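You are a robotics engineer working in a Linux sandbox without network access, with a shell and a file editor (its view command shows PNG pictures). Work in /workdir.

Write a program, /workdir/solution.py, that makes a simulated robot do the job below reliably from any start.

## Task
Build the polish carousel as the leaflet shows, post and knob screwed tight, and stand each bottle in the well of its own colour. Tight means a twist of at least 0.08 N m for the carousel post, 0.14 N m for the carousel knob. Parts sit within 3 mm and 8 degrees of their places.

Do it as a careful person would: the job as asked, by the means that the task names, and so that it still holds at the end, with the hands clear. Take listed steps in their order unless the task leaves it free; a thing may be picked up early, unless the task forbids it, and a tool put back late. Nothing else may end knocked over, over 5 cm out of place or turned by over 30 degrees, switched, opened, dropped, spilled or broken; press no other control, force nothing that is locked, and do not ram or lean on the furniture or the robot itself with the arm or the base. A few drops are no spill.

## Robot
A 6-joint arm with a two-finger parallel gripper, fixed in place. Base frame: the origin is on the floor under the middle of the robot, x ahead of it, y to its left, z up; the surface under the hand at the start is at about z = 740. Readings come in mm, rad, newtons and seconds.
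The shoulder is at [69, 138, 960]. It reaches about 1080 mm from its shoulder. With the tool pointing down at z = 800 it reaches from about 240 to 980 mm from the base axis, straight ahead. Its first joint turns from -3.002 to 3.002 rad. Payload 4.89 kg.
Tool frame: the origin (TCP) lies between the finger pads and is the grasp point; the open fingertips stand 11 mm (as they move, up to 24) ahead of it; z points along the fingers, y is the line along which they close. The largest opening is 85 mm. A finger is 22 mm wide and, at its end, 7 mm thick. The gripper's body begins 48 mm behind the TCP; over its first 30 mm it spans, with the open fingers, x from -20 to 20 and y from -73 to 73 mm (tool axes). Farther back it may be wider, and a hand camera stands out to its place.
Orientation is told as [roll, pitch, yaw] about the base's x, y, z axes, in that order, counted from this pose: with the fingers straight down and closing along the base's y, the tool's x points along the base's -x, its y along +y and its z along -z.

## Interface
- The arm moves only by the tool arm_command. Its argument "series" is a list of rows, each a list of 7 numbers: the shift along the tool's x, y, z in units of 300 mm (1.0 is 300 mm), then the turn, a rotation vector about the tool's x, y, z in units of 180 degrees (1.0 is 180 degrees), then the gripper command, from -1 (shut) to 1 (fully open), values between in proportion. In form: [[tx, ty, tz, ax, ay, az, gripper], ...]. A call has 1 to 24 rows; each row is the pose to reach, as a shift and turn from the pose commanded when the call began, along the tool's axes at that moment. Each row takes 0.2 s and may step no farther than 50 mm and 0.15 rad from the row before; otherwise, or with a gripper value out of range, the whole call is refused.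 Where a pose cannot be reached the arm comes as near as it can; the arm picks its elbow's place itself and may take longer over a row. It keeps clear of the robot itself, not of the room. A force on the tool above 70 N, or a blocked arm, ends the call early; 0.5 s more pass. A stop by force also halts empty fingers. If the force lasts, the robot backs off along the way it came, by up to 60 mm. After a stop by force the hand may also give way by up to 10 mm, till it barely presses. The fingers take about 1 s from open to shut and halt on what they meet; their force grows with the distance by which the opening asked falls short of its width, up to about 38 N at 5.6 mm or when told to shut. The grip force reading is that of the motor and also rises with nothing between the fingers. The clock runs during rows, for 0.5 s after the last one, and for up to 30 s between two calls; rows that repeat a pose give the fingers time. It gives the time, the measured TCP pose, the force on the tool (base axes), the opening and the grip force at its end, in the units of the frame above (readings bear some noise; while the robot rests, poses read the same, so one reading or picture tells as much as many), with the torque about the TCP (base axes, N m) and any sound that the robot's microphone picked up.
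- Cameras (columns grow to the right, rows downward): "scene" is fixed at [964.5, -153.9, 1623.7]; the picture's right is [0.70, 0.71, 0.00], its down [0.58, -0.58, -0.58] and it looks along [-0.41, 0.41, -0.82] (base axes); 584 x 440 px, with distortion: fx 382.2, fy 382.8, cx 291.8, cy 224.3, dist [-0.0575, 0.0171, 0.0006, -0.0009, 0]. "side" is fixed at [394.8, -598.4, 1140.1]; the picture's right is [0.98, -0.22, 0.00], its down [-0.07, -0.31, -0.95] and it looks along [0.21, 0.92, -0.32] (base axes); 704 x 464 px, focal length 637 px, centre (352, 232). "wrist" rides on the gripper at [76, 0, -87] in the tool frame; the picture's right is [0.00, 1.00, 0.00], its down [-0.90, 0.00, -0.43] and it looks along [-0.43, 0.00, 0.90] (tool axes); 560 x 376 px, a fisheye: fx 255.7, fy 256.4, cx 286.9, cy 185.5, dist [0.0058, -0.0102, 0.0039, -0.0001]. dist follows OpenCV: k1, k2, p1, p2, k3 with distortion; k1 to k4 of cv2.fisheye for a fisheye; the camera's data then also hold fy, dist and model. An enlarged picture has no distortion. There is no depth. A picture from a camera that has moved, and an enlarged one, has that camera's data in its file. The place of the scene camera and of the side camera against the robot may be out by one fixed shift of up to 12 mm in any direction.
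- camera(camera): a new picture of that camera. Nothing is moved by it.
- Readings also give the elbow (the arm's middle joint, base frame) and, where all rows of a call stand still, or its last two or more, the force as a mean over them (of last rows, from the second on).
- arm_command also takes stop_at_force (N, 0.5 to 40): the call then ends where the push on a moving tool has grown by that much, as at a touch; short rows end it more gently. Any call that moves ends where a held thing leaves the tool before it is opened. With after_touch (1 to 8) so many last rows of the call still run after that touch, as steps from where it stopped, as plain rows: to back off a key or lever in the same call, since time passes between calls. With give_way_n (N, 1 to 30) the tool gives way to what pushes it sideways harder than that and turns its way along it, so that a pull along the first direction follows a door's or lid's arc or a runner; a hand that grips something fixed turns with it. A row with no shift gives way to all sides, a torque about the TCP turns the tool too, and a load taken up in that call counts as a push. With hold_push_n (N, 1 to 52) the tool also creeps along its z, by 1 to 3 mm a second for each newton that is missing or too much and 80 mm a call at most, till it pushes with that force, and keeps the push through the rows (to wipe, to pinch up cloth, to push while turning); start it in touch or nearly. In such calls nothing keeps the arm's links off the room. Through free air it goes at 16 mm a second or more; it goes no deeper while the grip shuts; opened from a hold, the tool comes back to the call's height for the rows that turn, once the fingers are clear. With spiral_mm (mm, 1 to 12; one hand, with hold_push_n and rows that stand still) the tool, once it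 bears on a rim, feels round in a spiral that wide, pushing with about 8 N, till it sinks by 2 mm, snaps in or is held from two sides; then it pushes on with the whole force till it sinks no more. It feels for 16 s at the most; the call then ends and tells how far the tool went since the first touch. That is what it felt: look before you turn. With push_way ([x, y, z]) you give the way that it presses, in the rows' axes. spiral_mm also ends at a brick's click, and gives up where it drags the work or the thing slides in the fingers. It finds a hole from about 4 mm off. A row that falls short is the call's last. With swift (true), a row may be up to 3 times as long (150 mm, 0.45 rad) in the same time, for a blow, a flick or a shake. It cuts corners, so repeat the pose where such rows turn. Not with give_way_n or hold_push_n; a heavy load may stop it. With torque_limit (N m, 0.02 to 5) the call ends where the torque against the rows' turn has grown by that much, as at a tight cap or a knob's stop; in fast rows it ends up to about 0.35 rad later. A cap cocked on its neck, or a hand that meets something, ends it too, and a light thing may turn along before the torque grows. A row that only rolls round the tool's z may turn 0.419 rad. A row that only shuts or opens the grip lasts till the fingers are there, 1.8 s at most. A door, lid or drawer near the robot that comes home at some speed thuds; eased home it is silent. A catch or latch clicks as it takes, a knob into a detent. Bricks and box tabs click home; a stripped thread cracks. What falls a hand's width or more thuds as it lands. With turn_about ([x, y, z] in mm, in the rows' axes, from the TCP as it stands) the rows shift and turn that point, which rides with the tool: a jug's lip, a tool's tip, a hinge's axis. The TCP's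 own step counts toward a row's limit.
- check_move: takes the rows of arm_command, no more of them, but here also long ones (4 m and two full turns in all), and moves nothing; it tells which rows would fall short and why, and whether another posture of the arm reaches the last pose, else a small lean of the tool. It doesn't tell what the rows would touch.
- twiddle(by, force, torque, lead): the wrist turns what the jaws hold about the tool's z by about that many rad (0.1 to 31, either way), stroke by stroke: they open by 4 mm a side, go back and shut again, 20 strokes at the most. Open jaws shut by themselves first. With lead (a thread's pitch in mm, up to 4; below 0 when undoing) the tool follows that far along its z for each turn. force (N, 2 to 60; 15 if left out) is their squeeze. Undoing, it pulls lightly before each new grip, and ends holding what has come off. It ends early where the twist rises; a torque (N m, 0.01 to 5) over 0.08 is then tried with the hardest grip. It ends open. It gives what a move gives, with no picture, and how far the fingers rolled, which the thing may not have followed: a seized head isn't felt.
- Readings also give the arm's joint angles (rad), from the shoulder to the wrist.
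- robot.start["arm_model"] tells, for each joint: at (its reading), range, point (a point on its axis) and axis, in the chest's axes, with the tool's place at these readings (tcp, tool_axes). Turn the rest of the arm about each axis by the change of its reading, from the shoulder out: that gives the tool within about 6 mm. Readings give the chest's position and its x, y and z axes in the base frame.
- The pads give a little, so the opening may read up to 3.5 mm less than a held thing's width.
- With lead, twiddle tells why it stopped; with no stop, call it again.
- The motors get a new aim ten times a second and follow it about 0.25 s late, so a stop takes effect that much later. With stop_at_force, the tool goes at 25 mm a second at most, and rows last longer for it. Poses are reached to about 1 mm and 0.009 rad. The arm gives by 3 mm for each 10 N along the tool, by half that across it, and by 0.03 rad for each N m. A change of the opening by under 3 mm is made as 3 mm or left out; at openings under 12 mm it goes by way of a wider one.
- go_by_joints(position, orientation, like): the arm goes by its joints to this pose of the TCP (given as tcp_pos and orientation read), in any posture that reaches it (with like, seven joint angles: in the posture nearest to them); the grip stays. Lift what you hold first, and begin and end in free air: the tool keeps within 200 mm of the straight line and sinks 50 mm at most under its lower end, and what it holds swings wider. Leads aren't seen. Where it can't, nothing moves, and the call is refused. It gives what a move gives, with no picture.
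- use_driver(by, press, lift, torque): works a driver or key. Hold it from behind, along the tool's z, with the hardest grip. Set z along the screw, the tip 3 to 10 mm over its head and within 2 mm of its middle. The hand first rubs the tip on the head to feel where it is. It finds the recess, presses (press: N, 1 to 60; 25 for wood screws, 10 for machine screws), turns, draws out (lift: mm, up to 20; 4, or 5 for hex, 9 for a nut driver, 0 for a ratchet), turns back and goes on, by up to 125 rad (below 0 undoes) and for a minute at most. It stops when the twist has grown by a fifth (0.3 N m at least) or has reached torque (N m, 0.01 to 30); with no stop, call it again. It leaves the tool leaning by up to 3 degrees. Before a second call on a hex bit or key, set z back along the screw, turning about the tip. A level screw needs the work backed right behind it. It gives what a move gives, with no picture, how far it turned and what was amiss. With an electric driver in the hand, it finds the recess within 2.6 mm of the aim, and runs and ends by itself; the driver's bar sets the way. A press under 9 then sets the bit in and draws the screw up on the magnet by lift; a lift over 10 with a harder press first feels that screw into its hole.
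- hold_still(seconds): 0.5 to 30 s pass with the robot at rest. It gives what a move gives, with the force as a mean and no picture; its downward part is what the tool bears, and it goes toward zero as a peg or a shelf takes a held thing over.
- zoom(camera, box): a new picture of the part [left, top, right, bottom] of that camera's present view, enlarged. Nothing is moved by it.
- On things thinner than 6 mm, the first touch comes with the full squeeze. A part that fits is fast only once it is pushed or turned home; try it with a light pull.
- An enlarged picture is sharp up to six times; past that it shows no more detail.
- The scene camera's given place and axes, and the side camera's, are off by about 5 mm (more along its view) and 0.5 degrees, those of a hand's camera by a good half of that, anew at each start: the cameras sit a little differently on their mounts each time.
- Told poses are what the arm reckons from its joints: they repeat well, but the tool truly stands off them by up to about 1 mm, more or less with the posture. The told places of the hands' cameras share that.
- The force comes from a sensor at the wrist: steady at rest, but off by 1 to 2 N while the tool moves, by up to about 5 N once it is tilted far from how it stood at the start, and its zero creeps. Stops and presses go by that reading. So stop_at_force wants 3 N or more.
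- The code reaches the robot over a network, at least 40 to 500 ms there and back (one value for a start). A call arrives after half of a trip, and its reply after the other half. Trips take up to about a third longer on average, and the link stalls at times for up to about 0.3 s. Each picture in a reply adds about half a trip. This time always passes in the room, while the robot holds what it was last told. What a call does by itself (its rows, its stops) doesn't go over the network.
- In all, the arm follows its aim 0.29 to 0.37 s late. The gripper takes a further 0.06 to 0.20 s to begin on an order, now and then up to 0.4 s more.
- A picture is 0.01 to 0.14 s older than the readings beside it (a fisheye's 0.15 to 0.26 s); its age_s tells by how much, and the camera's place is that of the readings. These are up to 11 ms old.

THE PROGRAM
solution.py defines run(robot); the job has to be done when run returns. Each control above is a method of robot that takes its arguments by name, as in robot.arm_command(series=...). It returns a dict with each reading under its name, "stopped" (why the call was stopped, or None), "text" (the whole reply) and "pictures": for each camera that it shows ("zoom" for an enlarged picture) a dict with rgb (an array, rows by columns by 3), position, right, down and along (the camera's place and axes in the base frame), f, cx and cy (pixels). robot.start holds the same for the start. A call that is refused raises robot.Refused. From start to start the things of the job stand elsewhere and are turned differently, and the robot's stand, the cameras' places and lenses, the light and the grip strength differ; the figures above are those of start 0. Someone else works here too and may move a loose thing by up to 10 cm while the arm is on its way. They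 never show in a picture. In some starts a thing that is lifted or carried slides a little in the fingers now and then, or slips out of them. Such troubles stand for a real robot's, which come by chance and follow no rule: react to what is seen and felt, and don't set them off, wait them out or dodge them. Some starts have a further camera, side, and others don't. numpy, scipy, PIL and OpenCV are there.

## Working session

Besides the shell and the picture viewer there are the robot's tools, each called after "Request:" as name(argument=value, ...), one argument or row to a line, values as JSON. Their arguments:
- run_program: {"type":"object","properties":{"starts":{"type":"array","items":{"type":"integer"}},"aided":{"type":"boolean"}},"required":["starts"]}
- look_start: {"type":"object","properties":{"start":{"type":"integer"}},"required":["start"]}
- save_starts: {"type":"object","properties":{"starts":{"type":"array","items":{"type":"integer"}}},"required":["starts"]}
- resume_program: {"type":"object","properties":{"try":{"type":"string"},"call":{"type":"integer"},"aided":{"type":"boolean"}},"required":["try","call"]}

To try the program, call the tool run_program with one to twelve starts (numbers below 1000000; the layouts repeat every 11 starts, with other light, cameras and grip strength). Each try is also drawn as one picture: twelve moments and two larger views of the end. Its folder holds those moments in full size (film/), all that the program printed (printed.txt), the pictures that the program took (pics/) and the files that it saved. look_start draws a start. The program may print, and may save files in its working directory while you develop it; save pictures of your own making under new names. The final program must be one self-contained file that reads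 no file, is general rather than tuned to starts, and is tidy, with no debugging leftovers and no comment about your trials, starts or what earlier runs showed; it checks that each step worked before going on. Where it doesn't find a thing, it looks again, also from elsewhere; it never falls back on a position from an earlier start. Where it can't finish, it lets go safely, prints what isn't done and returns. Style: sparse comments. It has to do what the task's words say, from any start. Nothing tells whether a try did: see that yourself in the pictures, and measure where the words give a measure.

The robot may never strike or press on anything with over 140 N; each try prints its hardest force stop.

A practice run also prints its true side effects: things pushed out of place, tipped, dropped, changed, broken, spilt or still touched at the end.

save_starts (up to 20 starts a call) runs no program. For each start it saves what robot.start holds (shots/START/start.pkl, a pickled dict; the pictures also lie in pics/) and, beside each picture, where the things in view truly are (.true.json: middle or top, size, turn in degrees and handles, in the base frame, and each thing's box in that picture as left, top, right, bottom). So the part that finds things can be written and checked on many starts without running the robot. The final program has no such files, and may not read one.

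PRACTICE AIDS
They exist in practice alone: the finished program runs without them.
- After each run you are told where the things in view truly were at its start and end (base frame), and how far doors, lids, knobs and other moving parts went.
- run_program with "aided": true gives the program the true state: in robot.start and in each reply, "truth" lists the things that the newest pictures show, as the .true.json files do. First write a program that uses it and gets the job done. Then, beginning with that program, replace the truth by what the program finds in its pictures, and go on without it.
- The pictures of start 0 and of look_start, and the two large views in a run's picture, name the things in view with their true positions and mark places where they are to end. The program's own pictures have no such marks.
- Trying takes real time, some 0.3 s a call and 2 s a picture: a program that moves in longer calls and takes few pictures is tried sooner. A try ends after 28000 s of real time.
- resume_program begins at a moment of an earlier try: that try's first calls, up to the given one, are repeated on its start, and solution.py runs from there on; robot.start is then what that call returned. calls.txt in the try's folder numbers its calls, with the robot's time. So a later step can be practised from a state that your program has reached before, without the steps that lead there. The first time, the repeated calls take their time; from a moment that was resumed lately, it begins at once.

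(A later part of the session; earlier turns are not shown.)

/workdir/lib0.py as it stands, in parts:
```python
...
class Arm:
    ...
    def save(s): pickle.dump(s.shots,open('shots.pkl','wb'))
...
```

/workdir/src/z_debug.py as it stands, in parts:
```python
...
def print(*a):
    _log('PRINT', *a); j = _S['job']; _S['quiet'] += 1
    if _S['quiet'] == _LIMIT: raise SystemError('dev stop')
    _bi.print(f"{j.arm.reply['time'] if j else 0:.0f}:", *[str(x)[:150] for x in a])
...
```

```bash
cd /workdir && md5sum solution.py && wc -l solution.py && ls runs | tail -5
```

```text
c08f2a73b93813e3de71906fa3a7b3ae  solution.py
1529 solution.py
033_start122
033_start123
033_start124
033_start125
033_start126
```

Request:
run_program(
  starts=[127,128,129,130,131],
)

```text
start 127: the program ran to its end; ended at 1201 s after 446 calls; force stops 0; side effects: none; picture: runs/034_start127/film.png
truly, at the start (base frame, mm): red lacquer middle [448.0, 380.0, 780.0], turned -94.0 degrees; orange lacquer middle [675.0, 493.0, 780.0], turned -78.0 degrees; yellow lacquer middle [573.0, 550.0, 780.0], turned -4.0 degrees; green lacquer middle [444.0, 572.0, 780.0], turned 178.0 degrees; teal lacquer middle [441.0, 625.0, 780.0], turned -67.0 degrees; blue lacquer middle [492.0, 728.0, 774.0], turned 61.0 degrees; purple lacquer middle [458.0, 455.0, 780.0], turned -75.0 degrees; pink lacquer middle [649.0, 684.0, 774.0], turned -24.0 degrees; large tier middle [612.0, 28.0, 761.0], turned -90.0 degrees; white lacquer middle [532.0, 719.0, 755.0], turned -172.0 degrees; beige lacquer middle [561.0, 427.0, 780.0], turned -50.0 degrees; brown lacquer middle [552.0, 480.0, 780.0], turned 99.0 degrees; grey lacquer middle [437.0, 710.0, 774.0], turned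 28.0 degrees; black lacquer middle [651.0, 422.0, 780.0], turned 36.0 degrees; small tier middle [446.0, 40.0, 761.0], turned -90.0 degrees; pink sleeve middle [429.0, 315.0, 772.0], turned 1.0 degrees
truly, at the end (base frame, mm): red lacquer middle [537.0, 290.0, 807.0], turned -85.0 degrees; orange lacquer middle [560.0, 236.0, 807.0], turned -29.0 degrees; yellow lacquer middle [616.0, 213.0, 807.0], turned -83.0 degrees; green lacquer middle [670.0, 236.0, 807.0], turned 129.0 degrees; teal lacquer middle [693.0, 291.0, 807.0], turned -87.0 degrees; blue lacquer middle [670.0, 347.0, 807.0], turned 71.0 degrees; purple lacquer middle [614.0, 369.0, 807.0], turned -73.0 degrees; pink lacquer middle [560.0, 346.0, 807.0], turned -34.0 degrees; large tier middle [615.0, 291.0, 783.0], turned -90.0 degrees; white lacquer middle [576.0, 291.0, 889.0], turned -96.0 degrees; beige lacquer middle [602.0, 253.0, 889.0], turned -60.0 degrees; brown lacquer middle [647.0, 267.0, 889.0], turned 49.0 degrees; grey lacquer middle [647.0, 314.0, 889.0], turned -161.0 degrees; black lacquer middle [603.0, 328.0, 889.0], turned -84.0 degrees; small tier middle [615.0, 291.0, 865.0], turned -90.0 degrees; pink sleeve middle [615.0, 291.0, 824.0], turned 40.0 degrees
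the carousel is built, post and knob are tight, and all bottles stand in their wells

start 128: the program ran to its end; ended at 1380 s after 552 calls; force stops 0; side effects: none; picture: runs/034_start128/film.png
truly, at the start (base frame, mm): red lacquer middle [597.0, 427.0, 780.0], turned -115.0 degrees; orange lacquer middle [716.0, 490.0, 780.0], turned -61.0 degrees; yellow lacquer middle [427.0, 728.0, 774.0], turned 7.0 degrees; green lacquer middle [431.0, 564.0, 780.0], turned 1.0 degrees; teal lacquer middle [589.0, 711.0, 774.0], turned -178.0 degrees; blue lacquer middle [651.0, 703.0, 774.0], turned 42.0 degrees; purple lacquer middle [545.0, 493.0, 780.0], turned -160.0 degrees; pink lacquer middle [496.0, 619.0, 780.0], turned 71.0 degrees; large tier middle [612.0, 28.0, 761.0], turned -90.0 degrees; white lacquer middle [652.0, 574.0, 780.0], turned 120.0 degrees; beige lacquer middle [504.0, 253.0, 780.0], turned -76.0 degrees; brown lacquer middle [597.0, 493.0, 780.0], turned -91.0 degrees; grey lacquer middle [492.0, 742.0, 774.0], turned 118.0 degrees; black lacquer middle [675.0, 427.0, 780.0], turned -67.0 degrees; small tier middle [440.0, 2.0, 761.0], turned -178.0 degrees; pink sleeve middle [441.0, 298.0, 772.0], turned -120.0 degrees
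truly, at the end (base frame, mm): red lacquer middle [537.0, 289.0, 807.0], turned -147.0 degrees; orange lacquer middle [561.0, 235.0, 807.0], turned 18.0 degrees; yellow lacquer middle [616.0, 212.0, 807.0], turned -4.0 degrees; green lacquer middle [671.0, 236.0, 807.0], turned -39.0 degrees; teal lacquer middle [693.0, 291.0, 807.0], turned 171.0 degrees; blue lacquer middle [670.0, 346.0, 807.0], turned -49.0 degrees; purple lacquer middle [614.0, 368.0, 807.0], turned -69.0 degrees; pink lacquer middle [560.0, 345.0, 807.0], turned 80.0 degrees; large tier middle [615.0, 290.0, 783.0], turned -89.0 degrees; white lacquer middle [576.0, 290.0, 889.0], turned 90.0 degrees; beige lacquer middle [604.0, 252.0, 889.0], turned -5.0 degrees; brown lacquer middle [648.0, 267.0, 889.0], turned -141.0 degrees; grey lacquer middle [648.0, 313.0, 889.0], turned -71.0 degrees; black lacquer middle [603.0, 329.0, 889.0], turned -167.0 degrees; small tier middle [616.0, 290.0, 865.0], turned -90.0 degrees; pink sleeve middle [615.0, 290.0, 824.0], turned -110.0 degrees
stopped in row 5: the held thing left the tool; the commanded pose is now the measured one
stopped in row 5: the held thing left the tool; the commanded pose is now the measured one
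the carousel is built, post and knob are tight, and all bottles stand in their wells

start 129: the program ran to its end; ended at 1199 s after 418 calls; force stops 0; side effects: none; picture: runs/034_start129/film.png
truly, at the start (base frame, mm): red lacquer middle [537.0, 477.0, 780.0], turned 29.0 degrees; orange lacquer middle [768.0, 583.0, 774.0], turned -115.0 degrees; yellow lacquer middle [519.0, 614.0, 780.0], turned -47.0 degrees; green lacquer middle [404.0, 615.0, 780.0], turned 32.0 degrees; teal lacquer middle [461.0, 708.0, 780.0], turned 152.0 degrees; blue lacquer middle [627.0, 743.0, 774.0], turned 37.0 degrees; purple lacquer middle [394.0, 516.0, 780.0], turned -168.0 degrees; pink lacquer middle [475.0, 787.0, 774.0], turned 171.0 degrees; large tier middle [562.0, 78.0, 761.0], turned -90.0 degrees; white lacquer middle [601.0, 616.0, 780.0], turned 97.0 degrees; beige lacquer middle [449.0, 418.0, 780.0], turned -98.0 degrees; brown lacquer middle [347.0, 351.0, 780.0], turned 82.0 degrees; grey lacquer middle [550.0, 762.0, 774.0], turned -11.0 degrees; black lacquer middle [625.0, 477.0, 780.0], turned -67.0 degrees; small tier middle [373.0, 118.0, 761.0], turned 7.0 degrees; pink sleeve middle [390.0, 390.0, 772.0], turned -90.0 degrees
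truly, at the end (base frame, mm): red lacquer middle [488.0, 341.0, 807.0], turned 7.0 degrees; orange lacquer middle [510.0, 285.0, 807.0], turned -143.0 degrees; yellow lacquer middle [565.0, 261.0, 807.0], turned -46.0 degrees; green lacquer middle [621.0, 284.0, 807.0], turned -7.0 degrees; teal lacquer middle [644.0, 339.0, 807.0], turned 133.0 degrees; blue lacquer middle [622.0, 395.0, 807.0], turned -63.0 degrees; purple lacquer middle [566.0, 419.0, 807.0], turned -168.0 degrees; pink lacquer middle [511.0, 395.0, 807.0], turned 131.0 degrees; large tier middle [565.0, 340.0, 783.0], turned -91.0 degrees; white lacquer middle [526.0, 341.0, 889.0], turned 56.0 degrees; beige lacquer middle [553.0, 303.0, 889.0], turned -59.0 degrees; brown lacquer middle [598.0, 316.0, 889.0], turned 32.0 degrees; grey lacquer middle [599.0, 363.0, 889.0], turned 59.0 degrees; black lacquer middle [554.0, 378.0, 889.0], turned -167.0 degrees; small tier middle [566.0, 340.0, 865.0], turned -91.0 degrees; pink sleeve middle [565.0, 340.0, 824.0], turned -91.0 degrees
the carousel is built, post and knob are tight, and all bottles stand in their wells

start 130: the program ran to its end; ended at 1190 s after 442 calls; force stops 0; side effects: none; picture: runs/034_start130/film.png
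truly, at the start (base frame, mm): red lacquer middle [587.0, 443.0, 780.0], turned -74.0 degrees; orange lacquer middle [711.0, 478.0, 780.0], turned 109.0 degrees; yellow lacquer middle [465.0, 545.0, 780.0], turned -174.0 degrees; green lacquer middle [642.0, 561.0, 780.0], turned 89.0 degrees; teal lacquer middle [562.0, 647.0, 780.0], turned -38.0 degrees; blue lacquer middle [621.0, 700.0, 774.0], turned -97.0 degrees; purple lacquer middle [487.0, 480.0, 780.0], turned 153.0 degrees; pink lacquer middle [414.0, 713.0, 774.0], turned 44.0 degrees; large tier middle [612.0, 28.0, 761.0], turned -90.0 degrees; white lacquer middle [538.0, 715.0, 774.0], turned -74.0 degrees; beige lacquer middle [552.0, 390.0, 780.0], turned 11.0 degrees; brown lacquer middle [398.0, 358.0, 780.0], turned -22.0 degrees; grey lacquer middle [660.0, 611.0, 780.0], turned -157.0 degrees; black lacquer middle [644.0, 398.0, 780.0], turned -88.0 degrees; small tier middle [418.0, -9.0, 761.0], turned 101.0 degrees; pink sleeve middle [444.0, 240.0, 772.0], turned -179.0 degrees
truly, at the end (base frame, mm): red lacquer middle [537.0, 290.0, 807.0], turned -65.0 degrees; orange lacquer middle [560.0, 235.0, 807.0], turned -173.0 degrees; yellow lacquer middle [616.0, 213.0, 807.0], turned -174.0 degrees; green lacquer middle [670.0, 235.0, 807.0], turned 59.0 degrees; teal lacquer middle [693.0, 290.0, 807.0], turned -58.0 degrees; blue lacquer middle [669.0, 346.0, 807.0], turned -127.0 degrees; purple lacquer middle [614.0, 369.0, 807.0], turned 153.0 degrees; pink lacquer middle [560.0, 345.0, 807.0], turned 4.0 degrees; large tier middle [615.0, 290.0, 783.0], turned -90.0 degrees; white lacquer middle [574.0, 289.0, 889.0], turned -124.0 degrees; beige lacquer middle [604.0,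 251.0, 889.0], turned 61.0 degrees; brown lacquer middle [648.0, 267.0, 889.0], turned 98.0 degrees; grey lacquer middle [647.0, 315.0, 889.0], turned 23.0 degrees; black lacquer middle [601.0, 328.0, 889.0], turned 172.0 degrees; small tier middle [615.0, 290.0, 865.0], turned -89.0 degrees; pink sleeve middle [615.0, 290.0, 824.0], turned 159.0 degrees
the carousel is built, post and knob are tight, and all bottles stand in their wells

start 131: the program ran to its end; ended at 1198 s after 409 calls; force stops 0; side effects: none; picture: runs/034_start131/film.png
truly, at the start (base frame, mm): red lacquer middle [717.0, 484.0, 780.0], turned -5.0 degrees; orange lacquer middle [794.0, 537.0, 780.0], turned 20.0 degrees; yellow lacquer middle [565.0, 629.0, 780.0], turned 37.0 degrees; green lacquer middle [589.0, 750.0, 774.0], turned 133.0 degrees; teal lacquer middle [756.0, 685.0, 780.0], turned 160.0 degrees; blue lacquer middle [732.0, 758.0, 774.0], turned 9.0 degrees; purple lacquer middle [484.0, 461.0, 780.0], turned -158.0 degrees; pink lacquer middle [687.0, 622.0, 780.0], turned 170.0 degrees; large tier middle [712.0, 78.0, 761.0], turned -90.0 degrees; white lacquer middle [788.0, 615.0, 780.0], turned 19.0 degrees; beige lacquer middle [653.0, 471.0, 780.0], turned -70.0 degrees; brown lacquer middle [554.0, 542.0, 780.0], turned -151.0 degrees; grey lacquer middle [501.0, 699.0, 780.0], turned -136.0 degrees; black lacquer middle [775.0, 477.0, 780.0], turned -67.0 degrees; small tier middle [519.0, 62.0, 761.0], turned -151.0 degrees; pink sleeve middle [533.0, 490.0, 772.0], turned -147.0 degrees
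truly, at the end (base frame, mm): red lacquer middle [637.0, 340.0, 807.0], turned -4.0 degrees; orange lacquer middle [660.0, 286.0, 807.0], turned 18.0 degrees; yellow lacquer middle [715.0, 262.0, 807.0], turned -43.0 degrees; green lacquer middle [771.0, 286.0, 807.0], turned 143.0 degrees; teal lacquer middle [792.0, 341.0, 807.0], turned -135.0 degrees; blue lacquer middle [770.0, 396.0, 807.0], turned -81.0 degrees; purple lacquer middle [715.0, 418.0, 807.0], turned -147.0 degrees; pink lacquer middle [660.0, 396.0, 807.0], turned 140.0 degrees; large tier middle [715.0, 341.0, 783.0], turned -90.0 degrees; white lacquer middle [675.0, 341.0, 889.0], turned -11.0 degrees; beige lacquer middle [702.0, 302.0, 889.0], turned 20.0 degrees; brown lacquer middle [748.0, 317.0, 889.0], turned -42.0 degrees; grey lacquer middle [748.0, 364.0, 889.0], turned 34.0 degrees; black lacquer middle [703.0, 379.0, 889.0], turned -167.0 degrees; small tier middle [715.0, 340.0, 865.0], turned -90.0 degrees; pink sleeve middle [715.0, 340.0, 824.0], turned -166.0 degrees
the carousel is built, post and knob are tight, and all bottles stand in their wells
```

```bash
cd /workdir && ls runs/034_start127 runs/034_start127/film && python3 -c "
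from PIL import Image
import glob
for f in sorted(glob.glob('runs/034_start127/film/*'))[-4:]:
    print(f, Image.open(f).size)
print(Image.open('runs/034_start127/film.png').size)
"; tail -n 5 runs/034_start127/calls.txt
```

```text
runs/034_start127:
calls.txt
film
film.png
pics
printed.txt
solution.py

runs/034_start127/film:
00_0s.png
01_55s.png
02_117s.png
03_138s.png
04_258s.png
05_324s.png
06_408s.png
07_515s.png
08_641s.png
09_777s.png
10_999s.png
11_1201s.png
runs/034_start127/film/08_641s.png (640, 400)
runs/034_start127/film/09_777s.png (640, 400)
runs/034_start127/film/10_999s.png (640, 400)
runs/034_start127/film/11_1201s.png (640, 400)
(1280, 1000)
442 1190.0 s zoom
443 1193.1 s hold_still
444 1194.3 s arm_command
445 1195.9 s arm_command
446 1201.0 s arm_command
```

View /workdir/runs/034_start128/film.png

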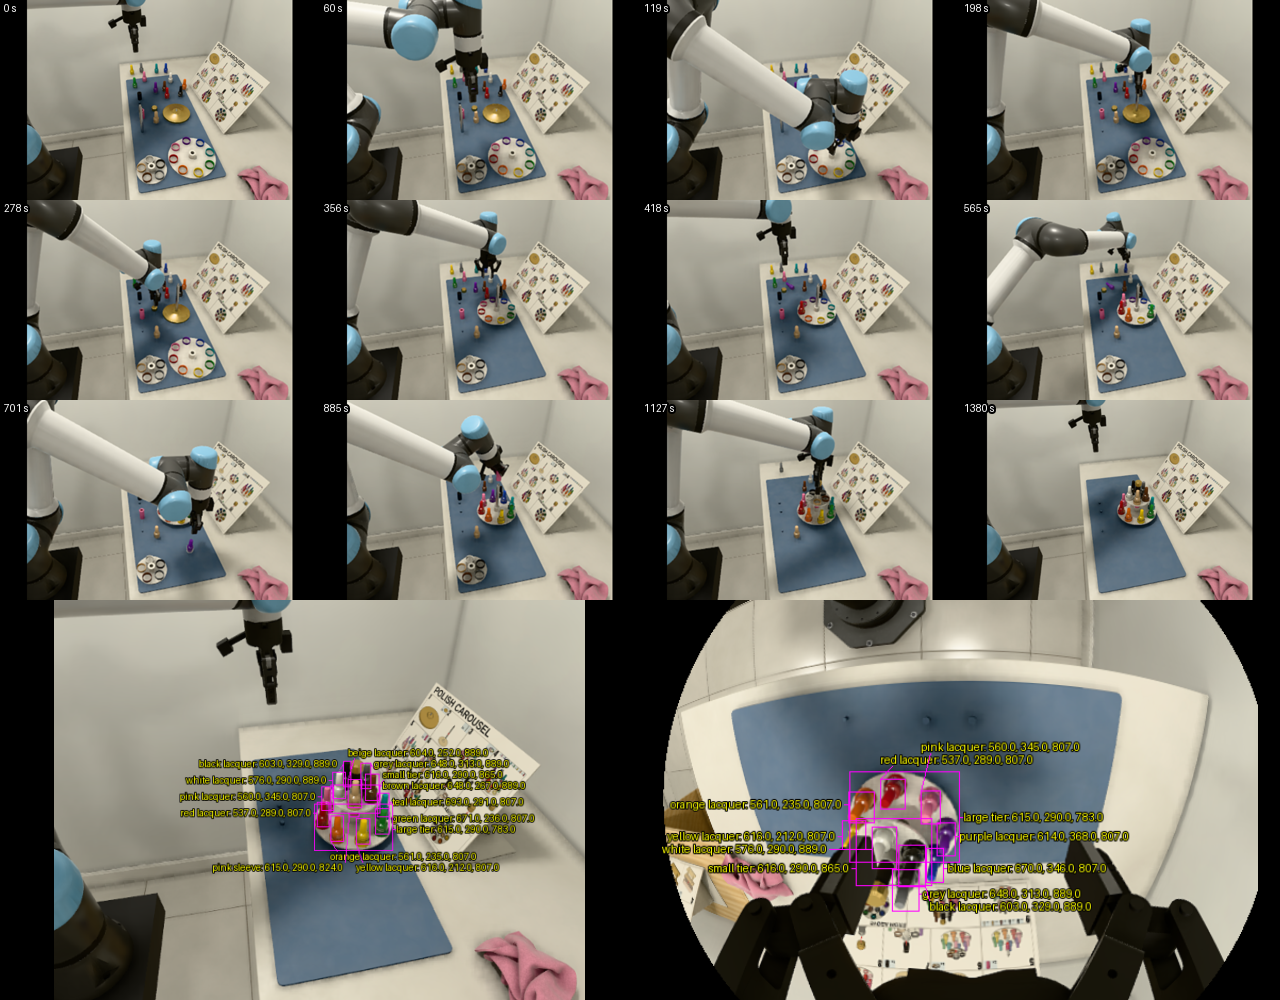

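```bash
cd /workdir && md5sum solution.py runs/03[34]_start*/solution.py | awk '{print $1}' | sort | uniq -c
for d in runs/03[34]_start*; do echo "== $d: $(grep -c 'left the tool' $d/printed.txt) slips; last: $(tail -n1 $d/printed.txt | cut -c1-60); pics: $(ls $d/pics/*.png | tail -n 3 | xargs -n1 basename | tr '\n' ' ')"; done
python3 - <<'E'
from PIL import Image, ImageDraw
import glob
ds=sorted(glob.glob('runs/03[34]_start*'))
W=Image.new('RGB',(4*400,3*400))
for i,d in enumerate(ds):
    im=Image.open(sorted(glob.glob(d+'/film/*'))[-1]).convert('RGB').crop((220,110,470,360)).resize((400,400),Image.LANCZOS)
    ImageDraw.Draw(im).text((4,4),d[-3:],fill=(255,0,0))
    W.paste(im,((i%4)*400,(i//4)*400))
W.save('/tmp/ends_121_131.png')
E
```

```text
     12 c08f2a73b93813e3de71906fa3a7b3ae
== runs/033_start121: 4 slips; last: the carousel is built, post and knob are tight, and all bott; pics: 734_zoom.png 736_zoom.png 738_zoom.png 
== runs/033_start122: 0 slips; last: the carousel is built, post and knob are tight, and all bott; pics: 506_zoom.png 508_zoom.png 510_zoom.png 
== runs/033_start123: 0 slips; last: the carousel is built, post and knob are tight, and all bott; pics: 442_zoom.png 444_zoom.png 446_zoom.png 
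== runs/033_start124: 0 slips; last: the carousel is built, post and knob are tight, and all bott; pics: 473_zoom.png 475_zoom.png 477_zoom.png 
== runs/033_start125: 0 slips; last: the carousel is built, post and knob are tight, and all bott; pics: 560_zoom.png 562_zoom.png 564_zoom.png 
== runs/033_start126: 1 slips; last: the carousel is built, post and knob are tight, and all bott; pics: 523_zoom.png 525_zoom.png 527_zoom.png 
== runs/034_start127: 0 slips; last: the carousel is built, post and knob are tight, and all bott; pics: 479_zoom.png 481_zoom.png 483_zoom.png 
== runs/034_start128: 2 slips; last: the carousel is built, post and knob are tight, and all bott; pics: 586_zoom.png 588_zoom.png 590_zoom.png 
== runs/034_start129: 0 slips; last: the carousel is built, post and knob are tight, and all bott; pics: 453_zoom.png 455_zoom.png 457_zoom.png 
== runs/034_start130: 0 slips; last: the carousel is built, post and knob are tight, and all bott; pics: 477_zoom.png 479_zoom.png 481_zoom.png 
== runs/034_start131: 0 slips; last: the carousel is built, post and knob are tight, and all bott; pics: 444_zoom.png 446_zoom.png 448_zoom.png 
```

View /tmp/ends_121_131.png

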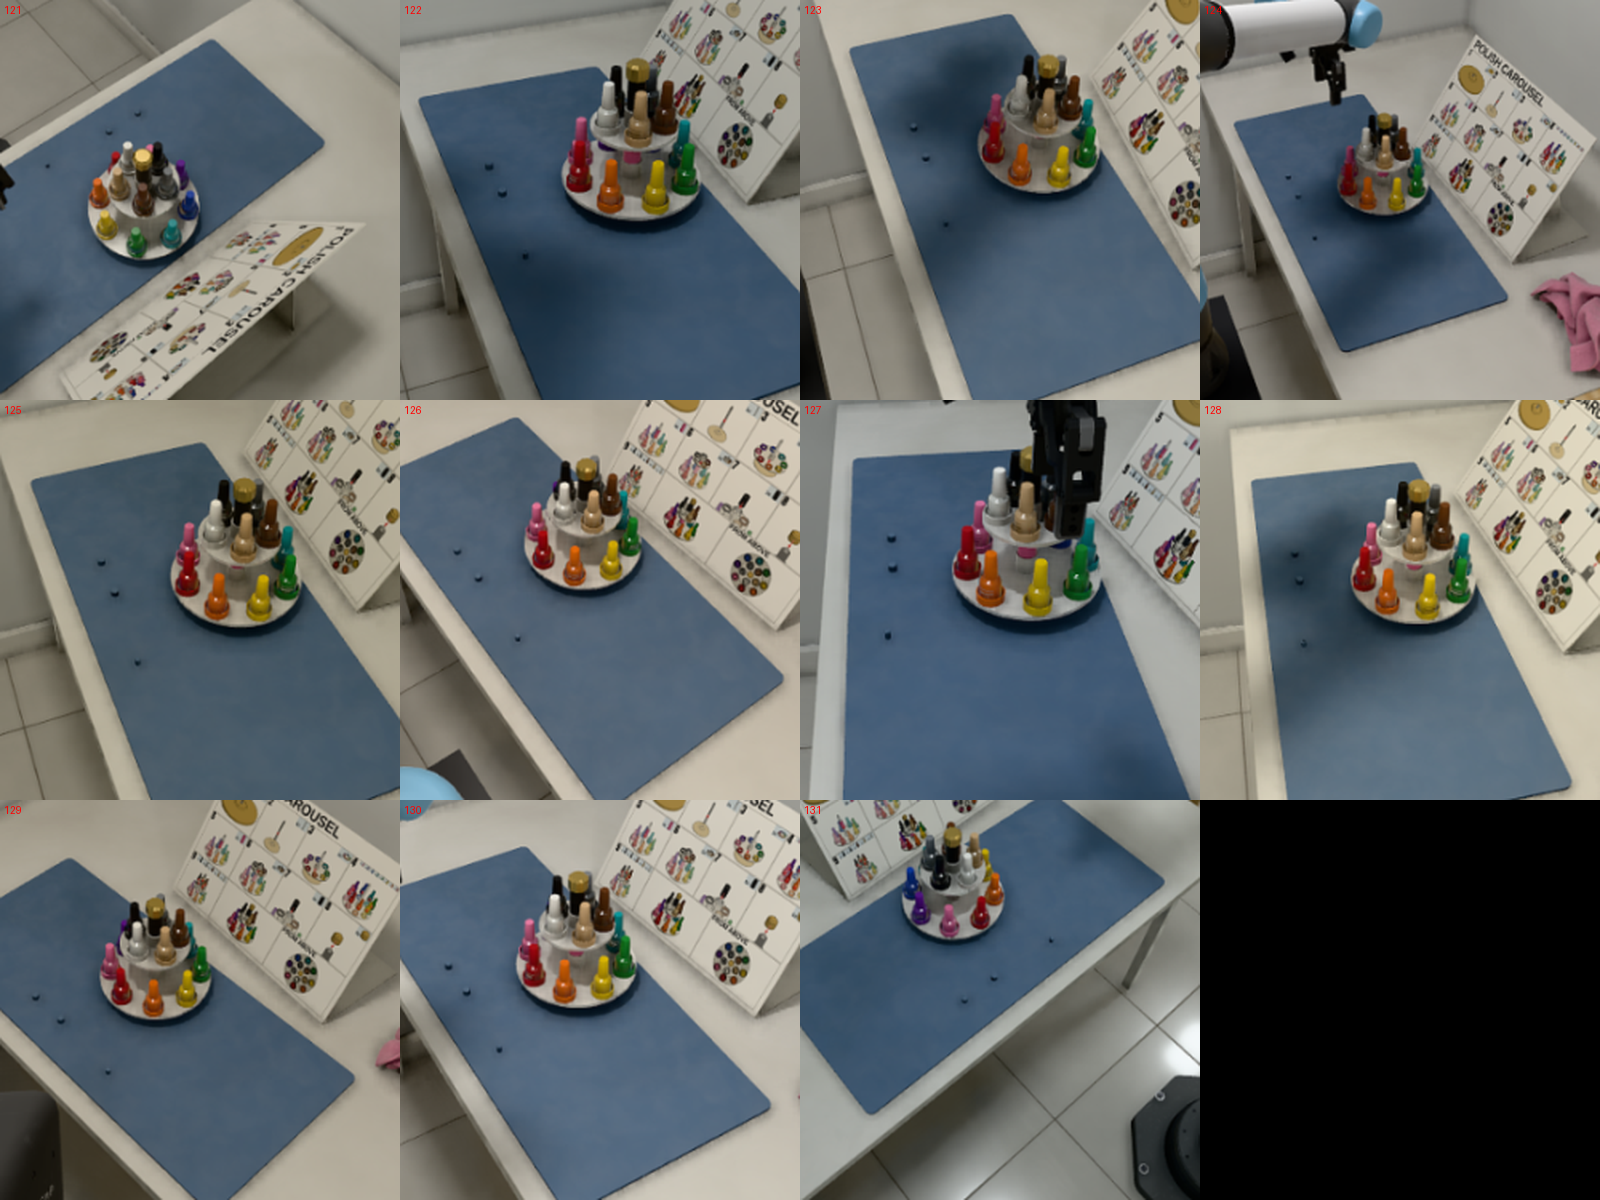

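```bash
cd /workdir && tail -n 75 solution.py; cat runs/034_start127/pics/000_scene.json 2>/dev/null | head -c 600; ls runs/034_start127/pics | head -5
```

```text
        return self.make_room(things[0])

    def free_hand(self):
        """Puts down what the hand holds, if possible where it came from, and lifts the hand clear."""
        if not self.is_gripping():
            return self.let_go()
        for places in chain([[self.taken_from]], self.resting_places(self.taken_from)):
            if np.isfinite(self.bench.options(places, self.hold)[0]).any():
                return self.set_down(places)
        raise Trouble(f'the {self.hold.label} cannot be put down as it is held')

    def recover(self, count):
        """Finds out how things stand. At first the post stays in the hand meanwhile, as it topples easily."""
        self.arm.rest()
        if not (self.is_gripping() and self.hold.name == 'post' and count < 2):
            self.free_hand()
        for attempt in range(count, count + 2):
            self.take_stock(self.scan(attempt), afresh=attempt % 3 == 2)
            if not self.missing():
                break

    def inspect(self):
        middle = self.bench.centre + POST_TOP / 2 * UP
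        self.arm.grip(WIDEST)
        self.follow_carousel([self.look_from(middle, 330, 140, yaw) for yaw in (2.0, 0.0, -2.0)])

    def build(self):
        for attempt in range(3):
            try:
                self.get_bearings()
                break
            except Trouble as trouble:
                print(trouble)
                if attempt == 2:
                    raise
        bench, unsure, setbacks, fewest = self.bench, bool(self.missing()), 0, len(NAMES)
        for _ in range(5 * len(NAMES)):
            try:
                if unsure:
                    self.recover(max(setbacks - 1, 0))
                    unsure = False
                if bench.undone(NAMES):
                    self.advance(next(filter(None, map(bench.undone, STEPS))))
                if not bench.undone(NAMES):
                    self.inspect()
                if not bench.undone(NAMES):
                    return
            except Trouble as trouble:
                print(trouble)
                bench.bad_poses.append((self.arm.tcp, self.arm.axes))
                if self.is_gripping():
                    bench.bad_poses.append(tool_pose(self.taken_from, self.first_hold))
                unsure, setbacks = True, setbacks + 1
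                if setbacks > 6:
                    raise
            if len(bench.undone(NAMES)) < fewest:
                fewest, setbacks = len(bench.undone(NAMES)), 0
        raise Trouble('no headway')


def run(robot):
    job = Job(robot)
    try:
        job.build()
        print('the carousel is built, post and knob are tight, and all bottles stand in their wells')
    except (Trouble, robot.Refused) as trouble:
        undone = job.bench.undone(NAMES[1:]) if job.bench else NAMES[1:]
        print(f'stopped: {trouble}; not done: {", ".join(Thing(name).label for name in undone)}')
    try:
        job.arm.rest()
        if job.bench and job.bench.placed:
            job.free_hand()
        job.go(*job.home)
    except (Trouble, robot.Refused) as trouble:
        print(f'the hand could not withdraw: {trouble}')
{"position": [464.3, -460.1, 1368.7], "right": [0.9939, -0.1102, 0.0], "down": [-0.0661, -0.5967, -0.7997], "along": [0.0881, 0.7949, -0.6003], "f": 509.5, "cx": 291.8, "cy": 224.3, "fy": 510.3, "dist": [-0.0575, 0.0171, 0.0006, -0.0009, 0], "model": "radial", "age_s": 0.04}000_scene.json
000_scene.png
000_side.json
000_side.png
000_wrist.json
```

View /workdir/runs/034_start127/film.png

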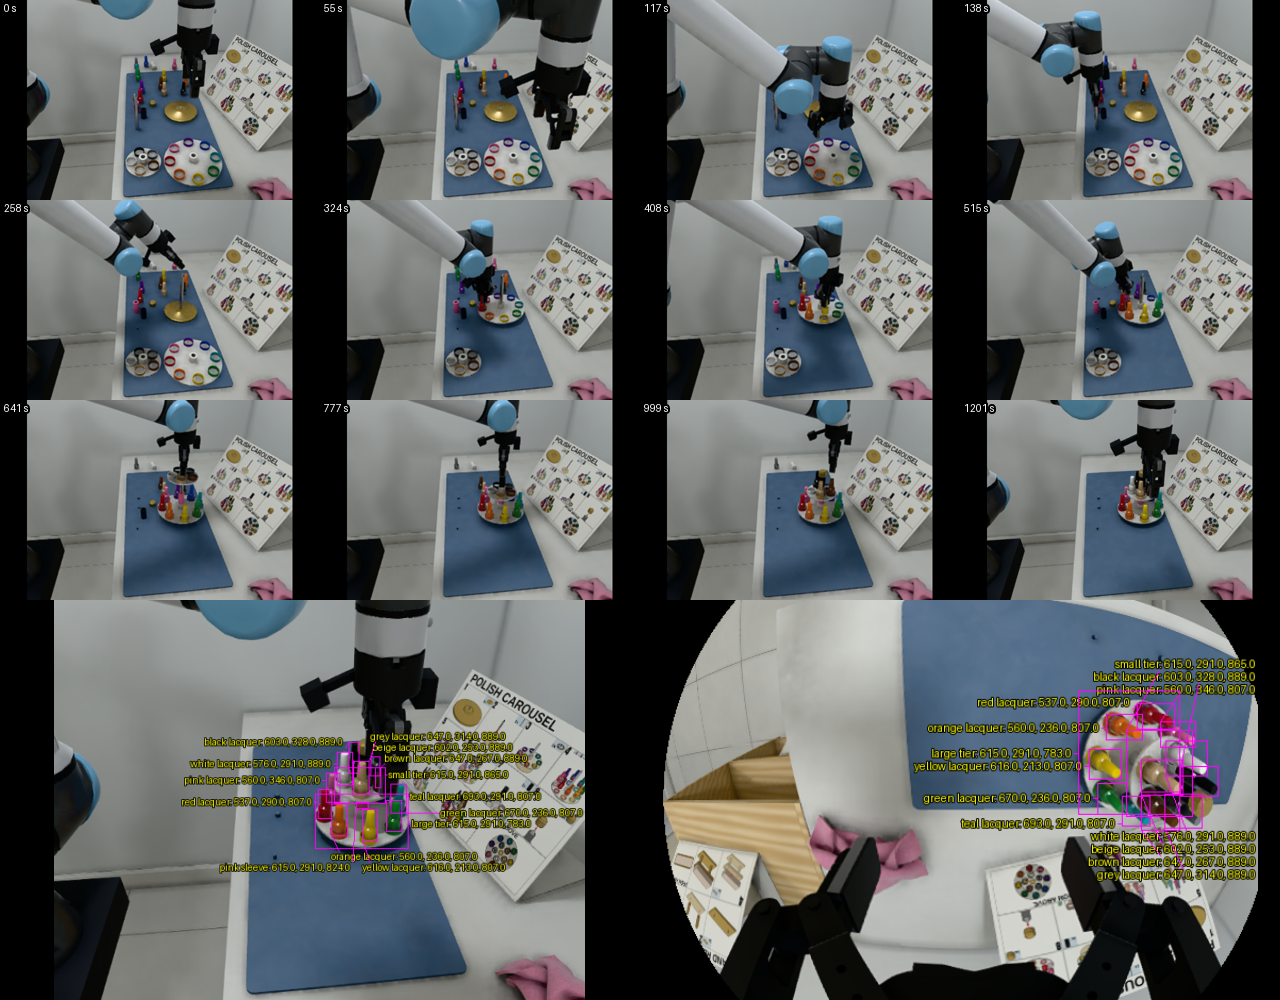

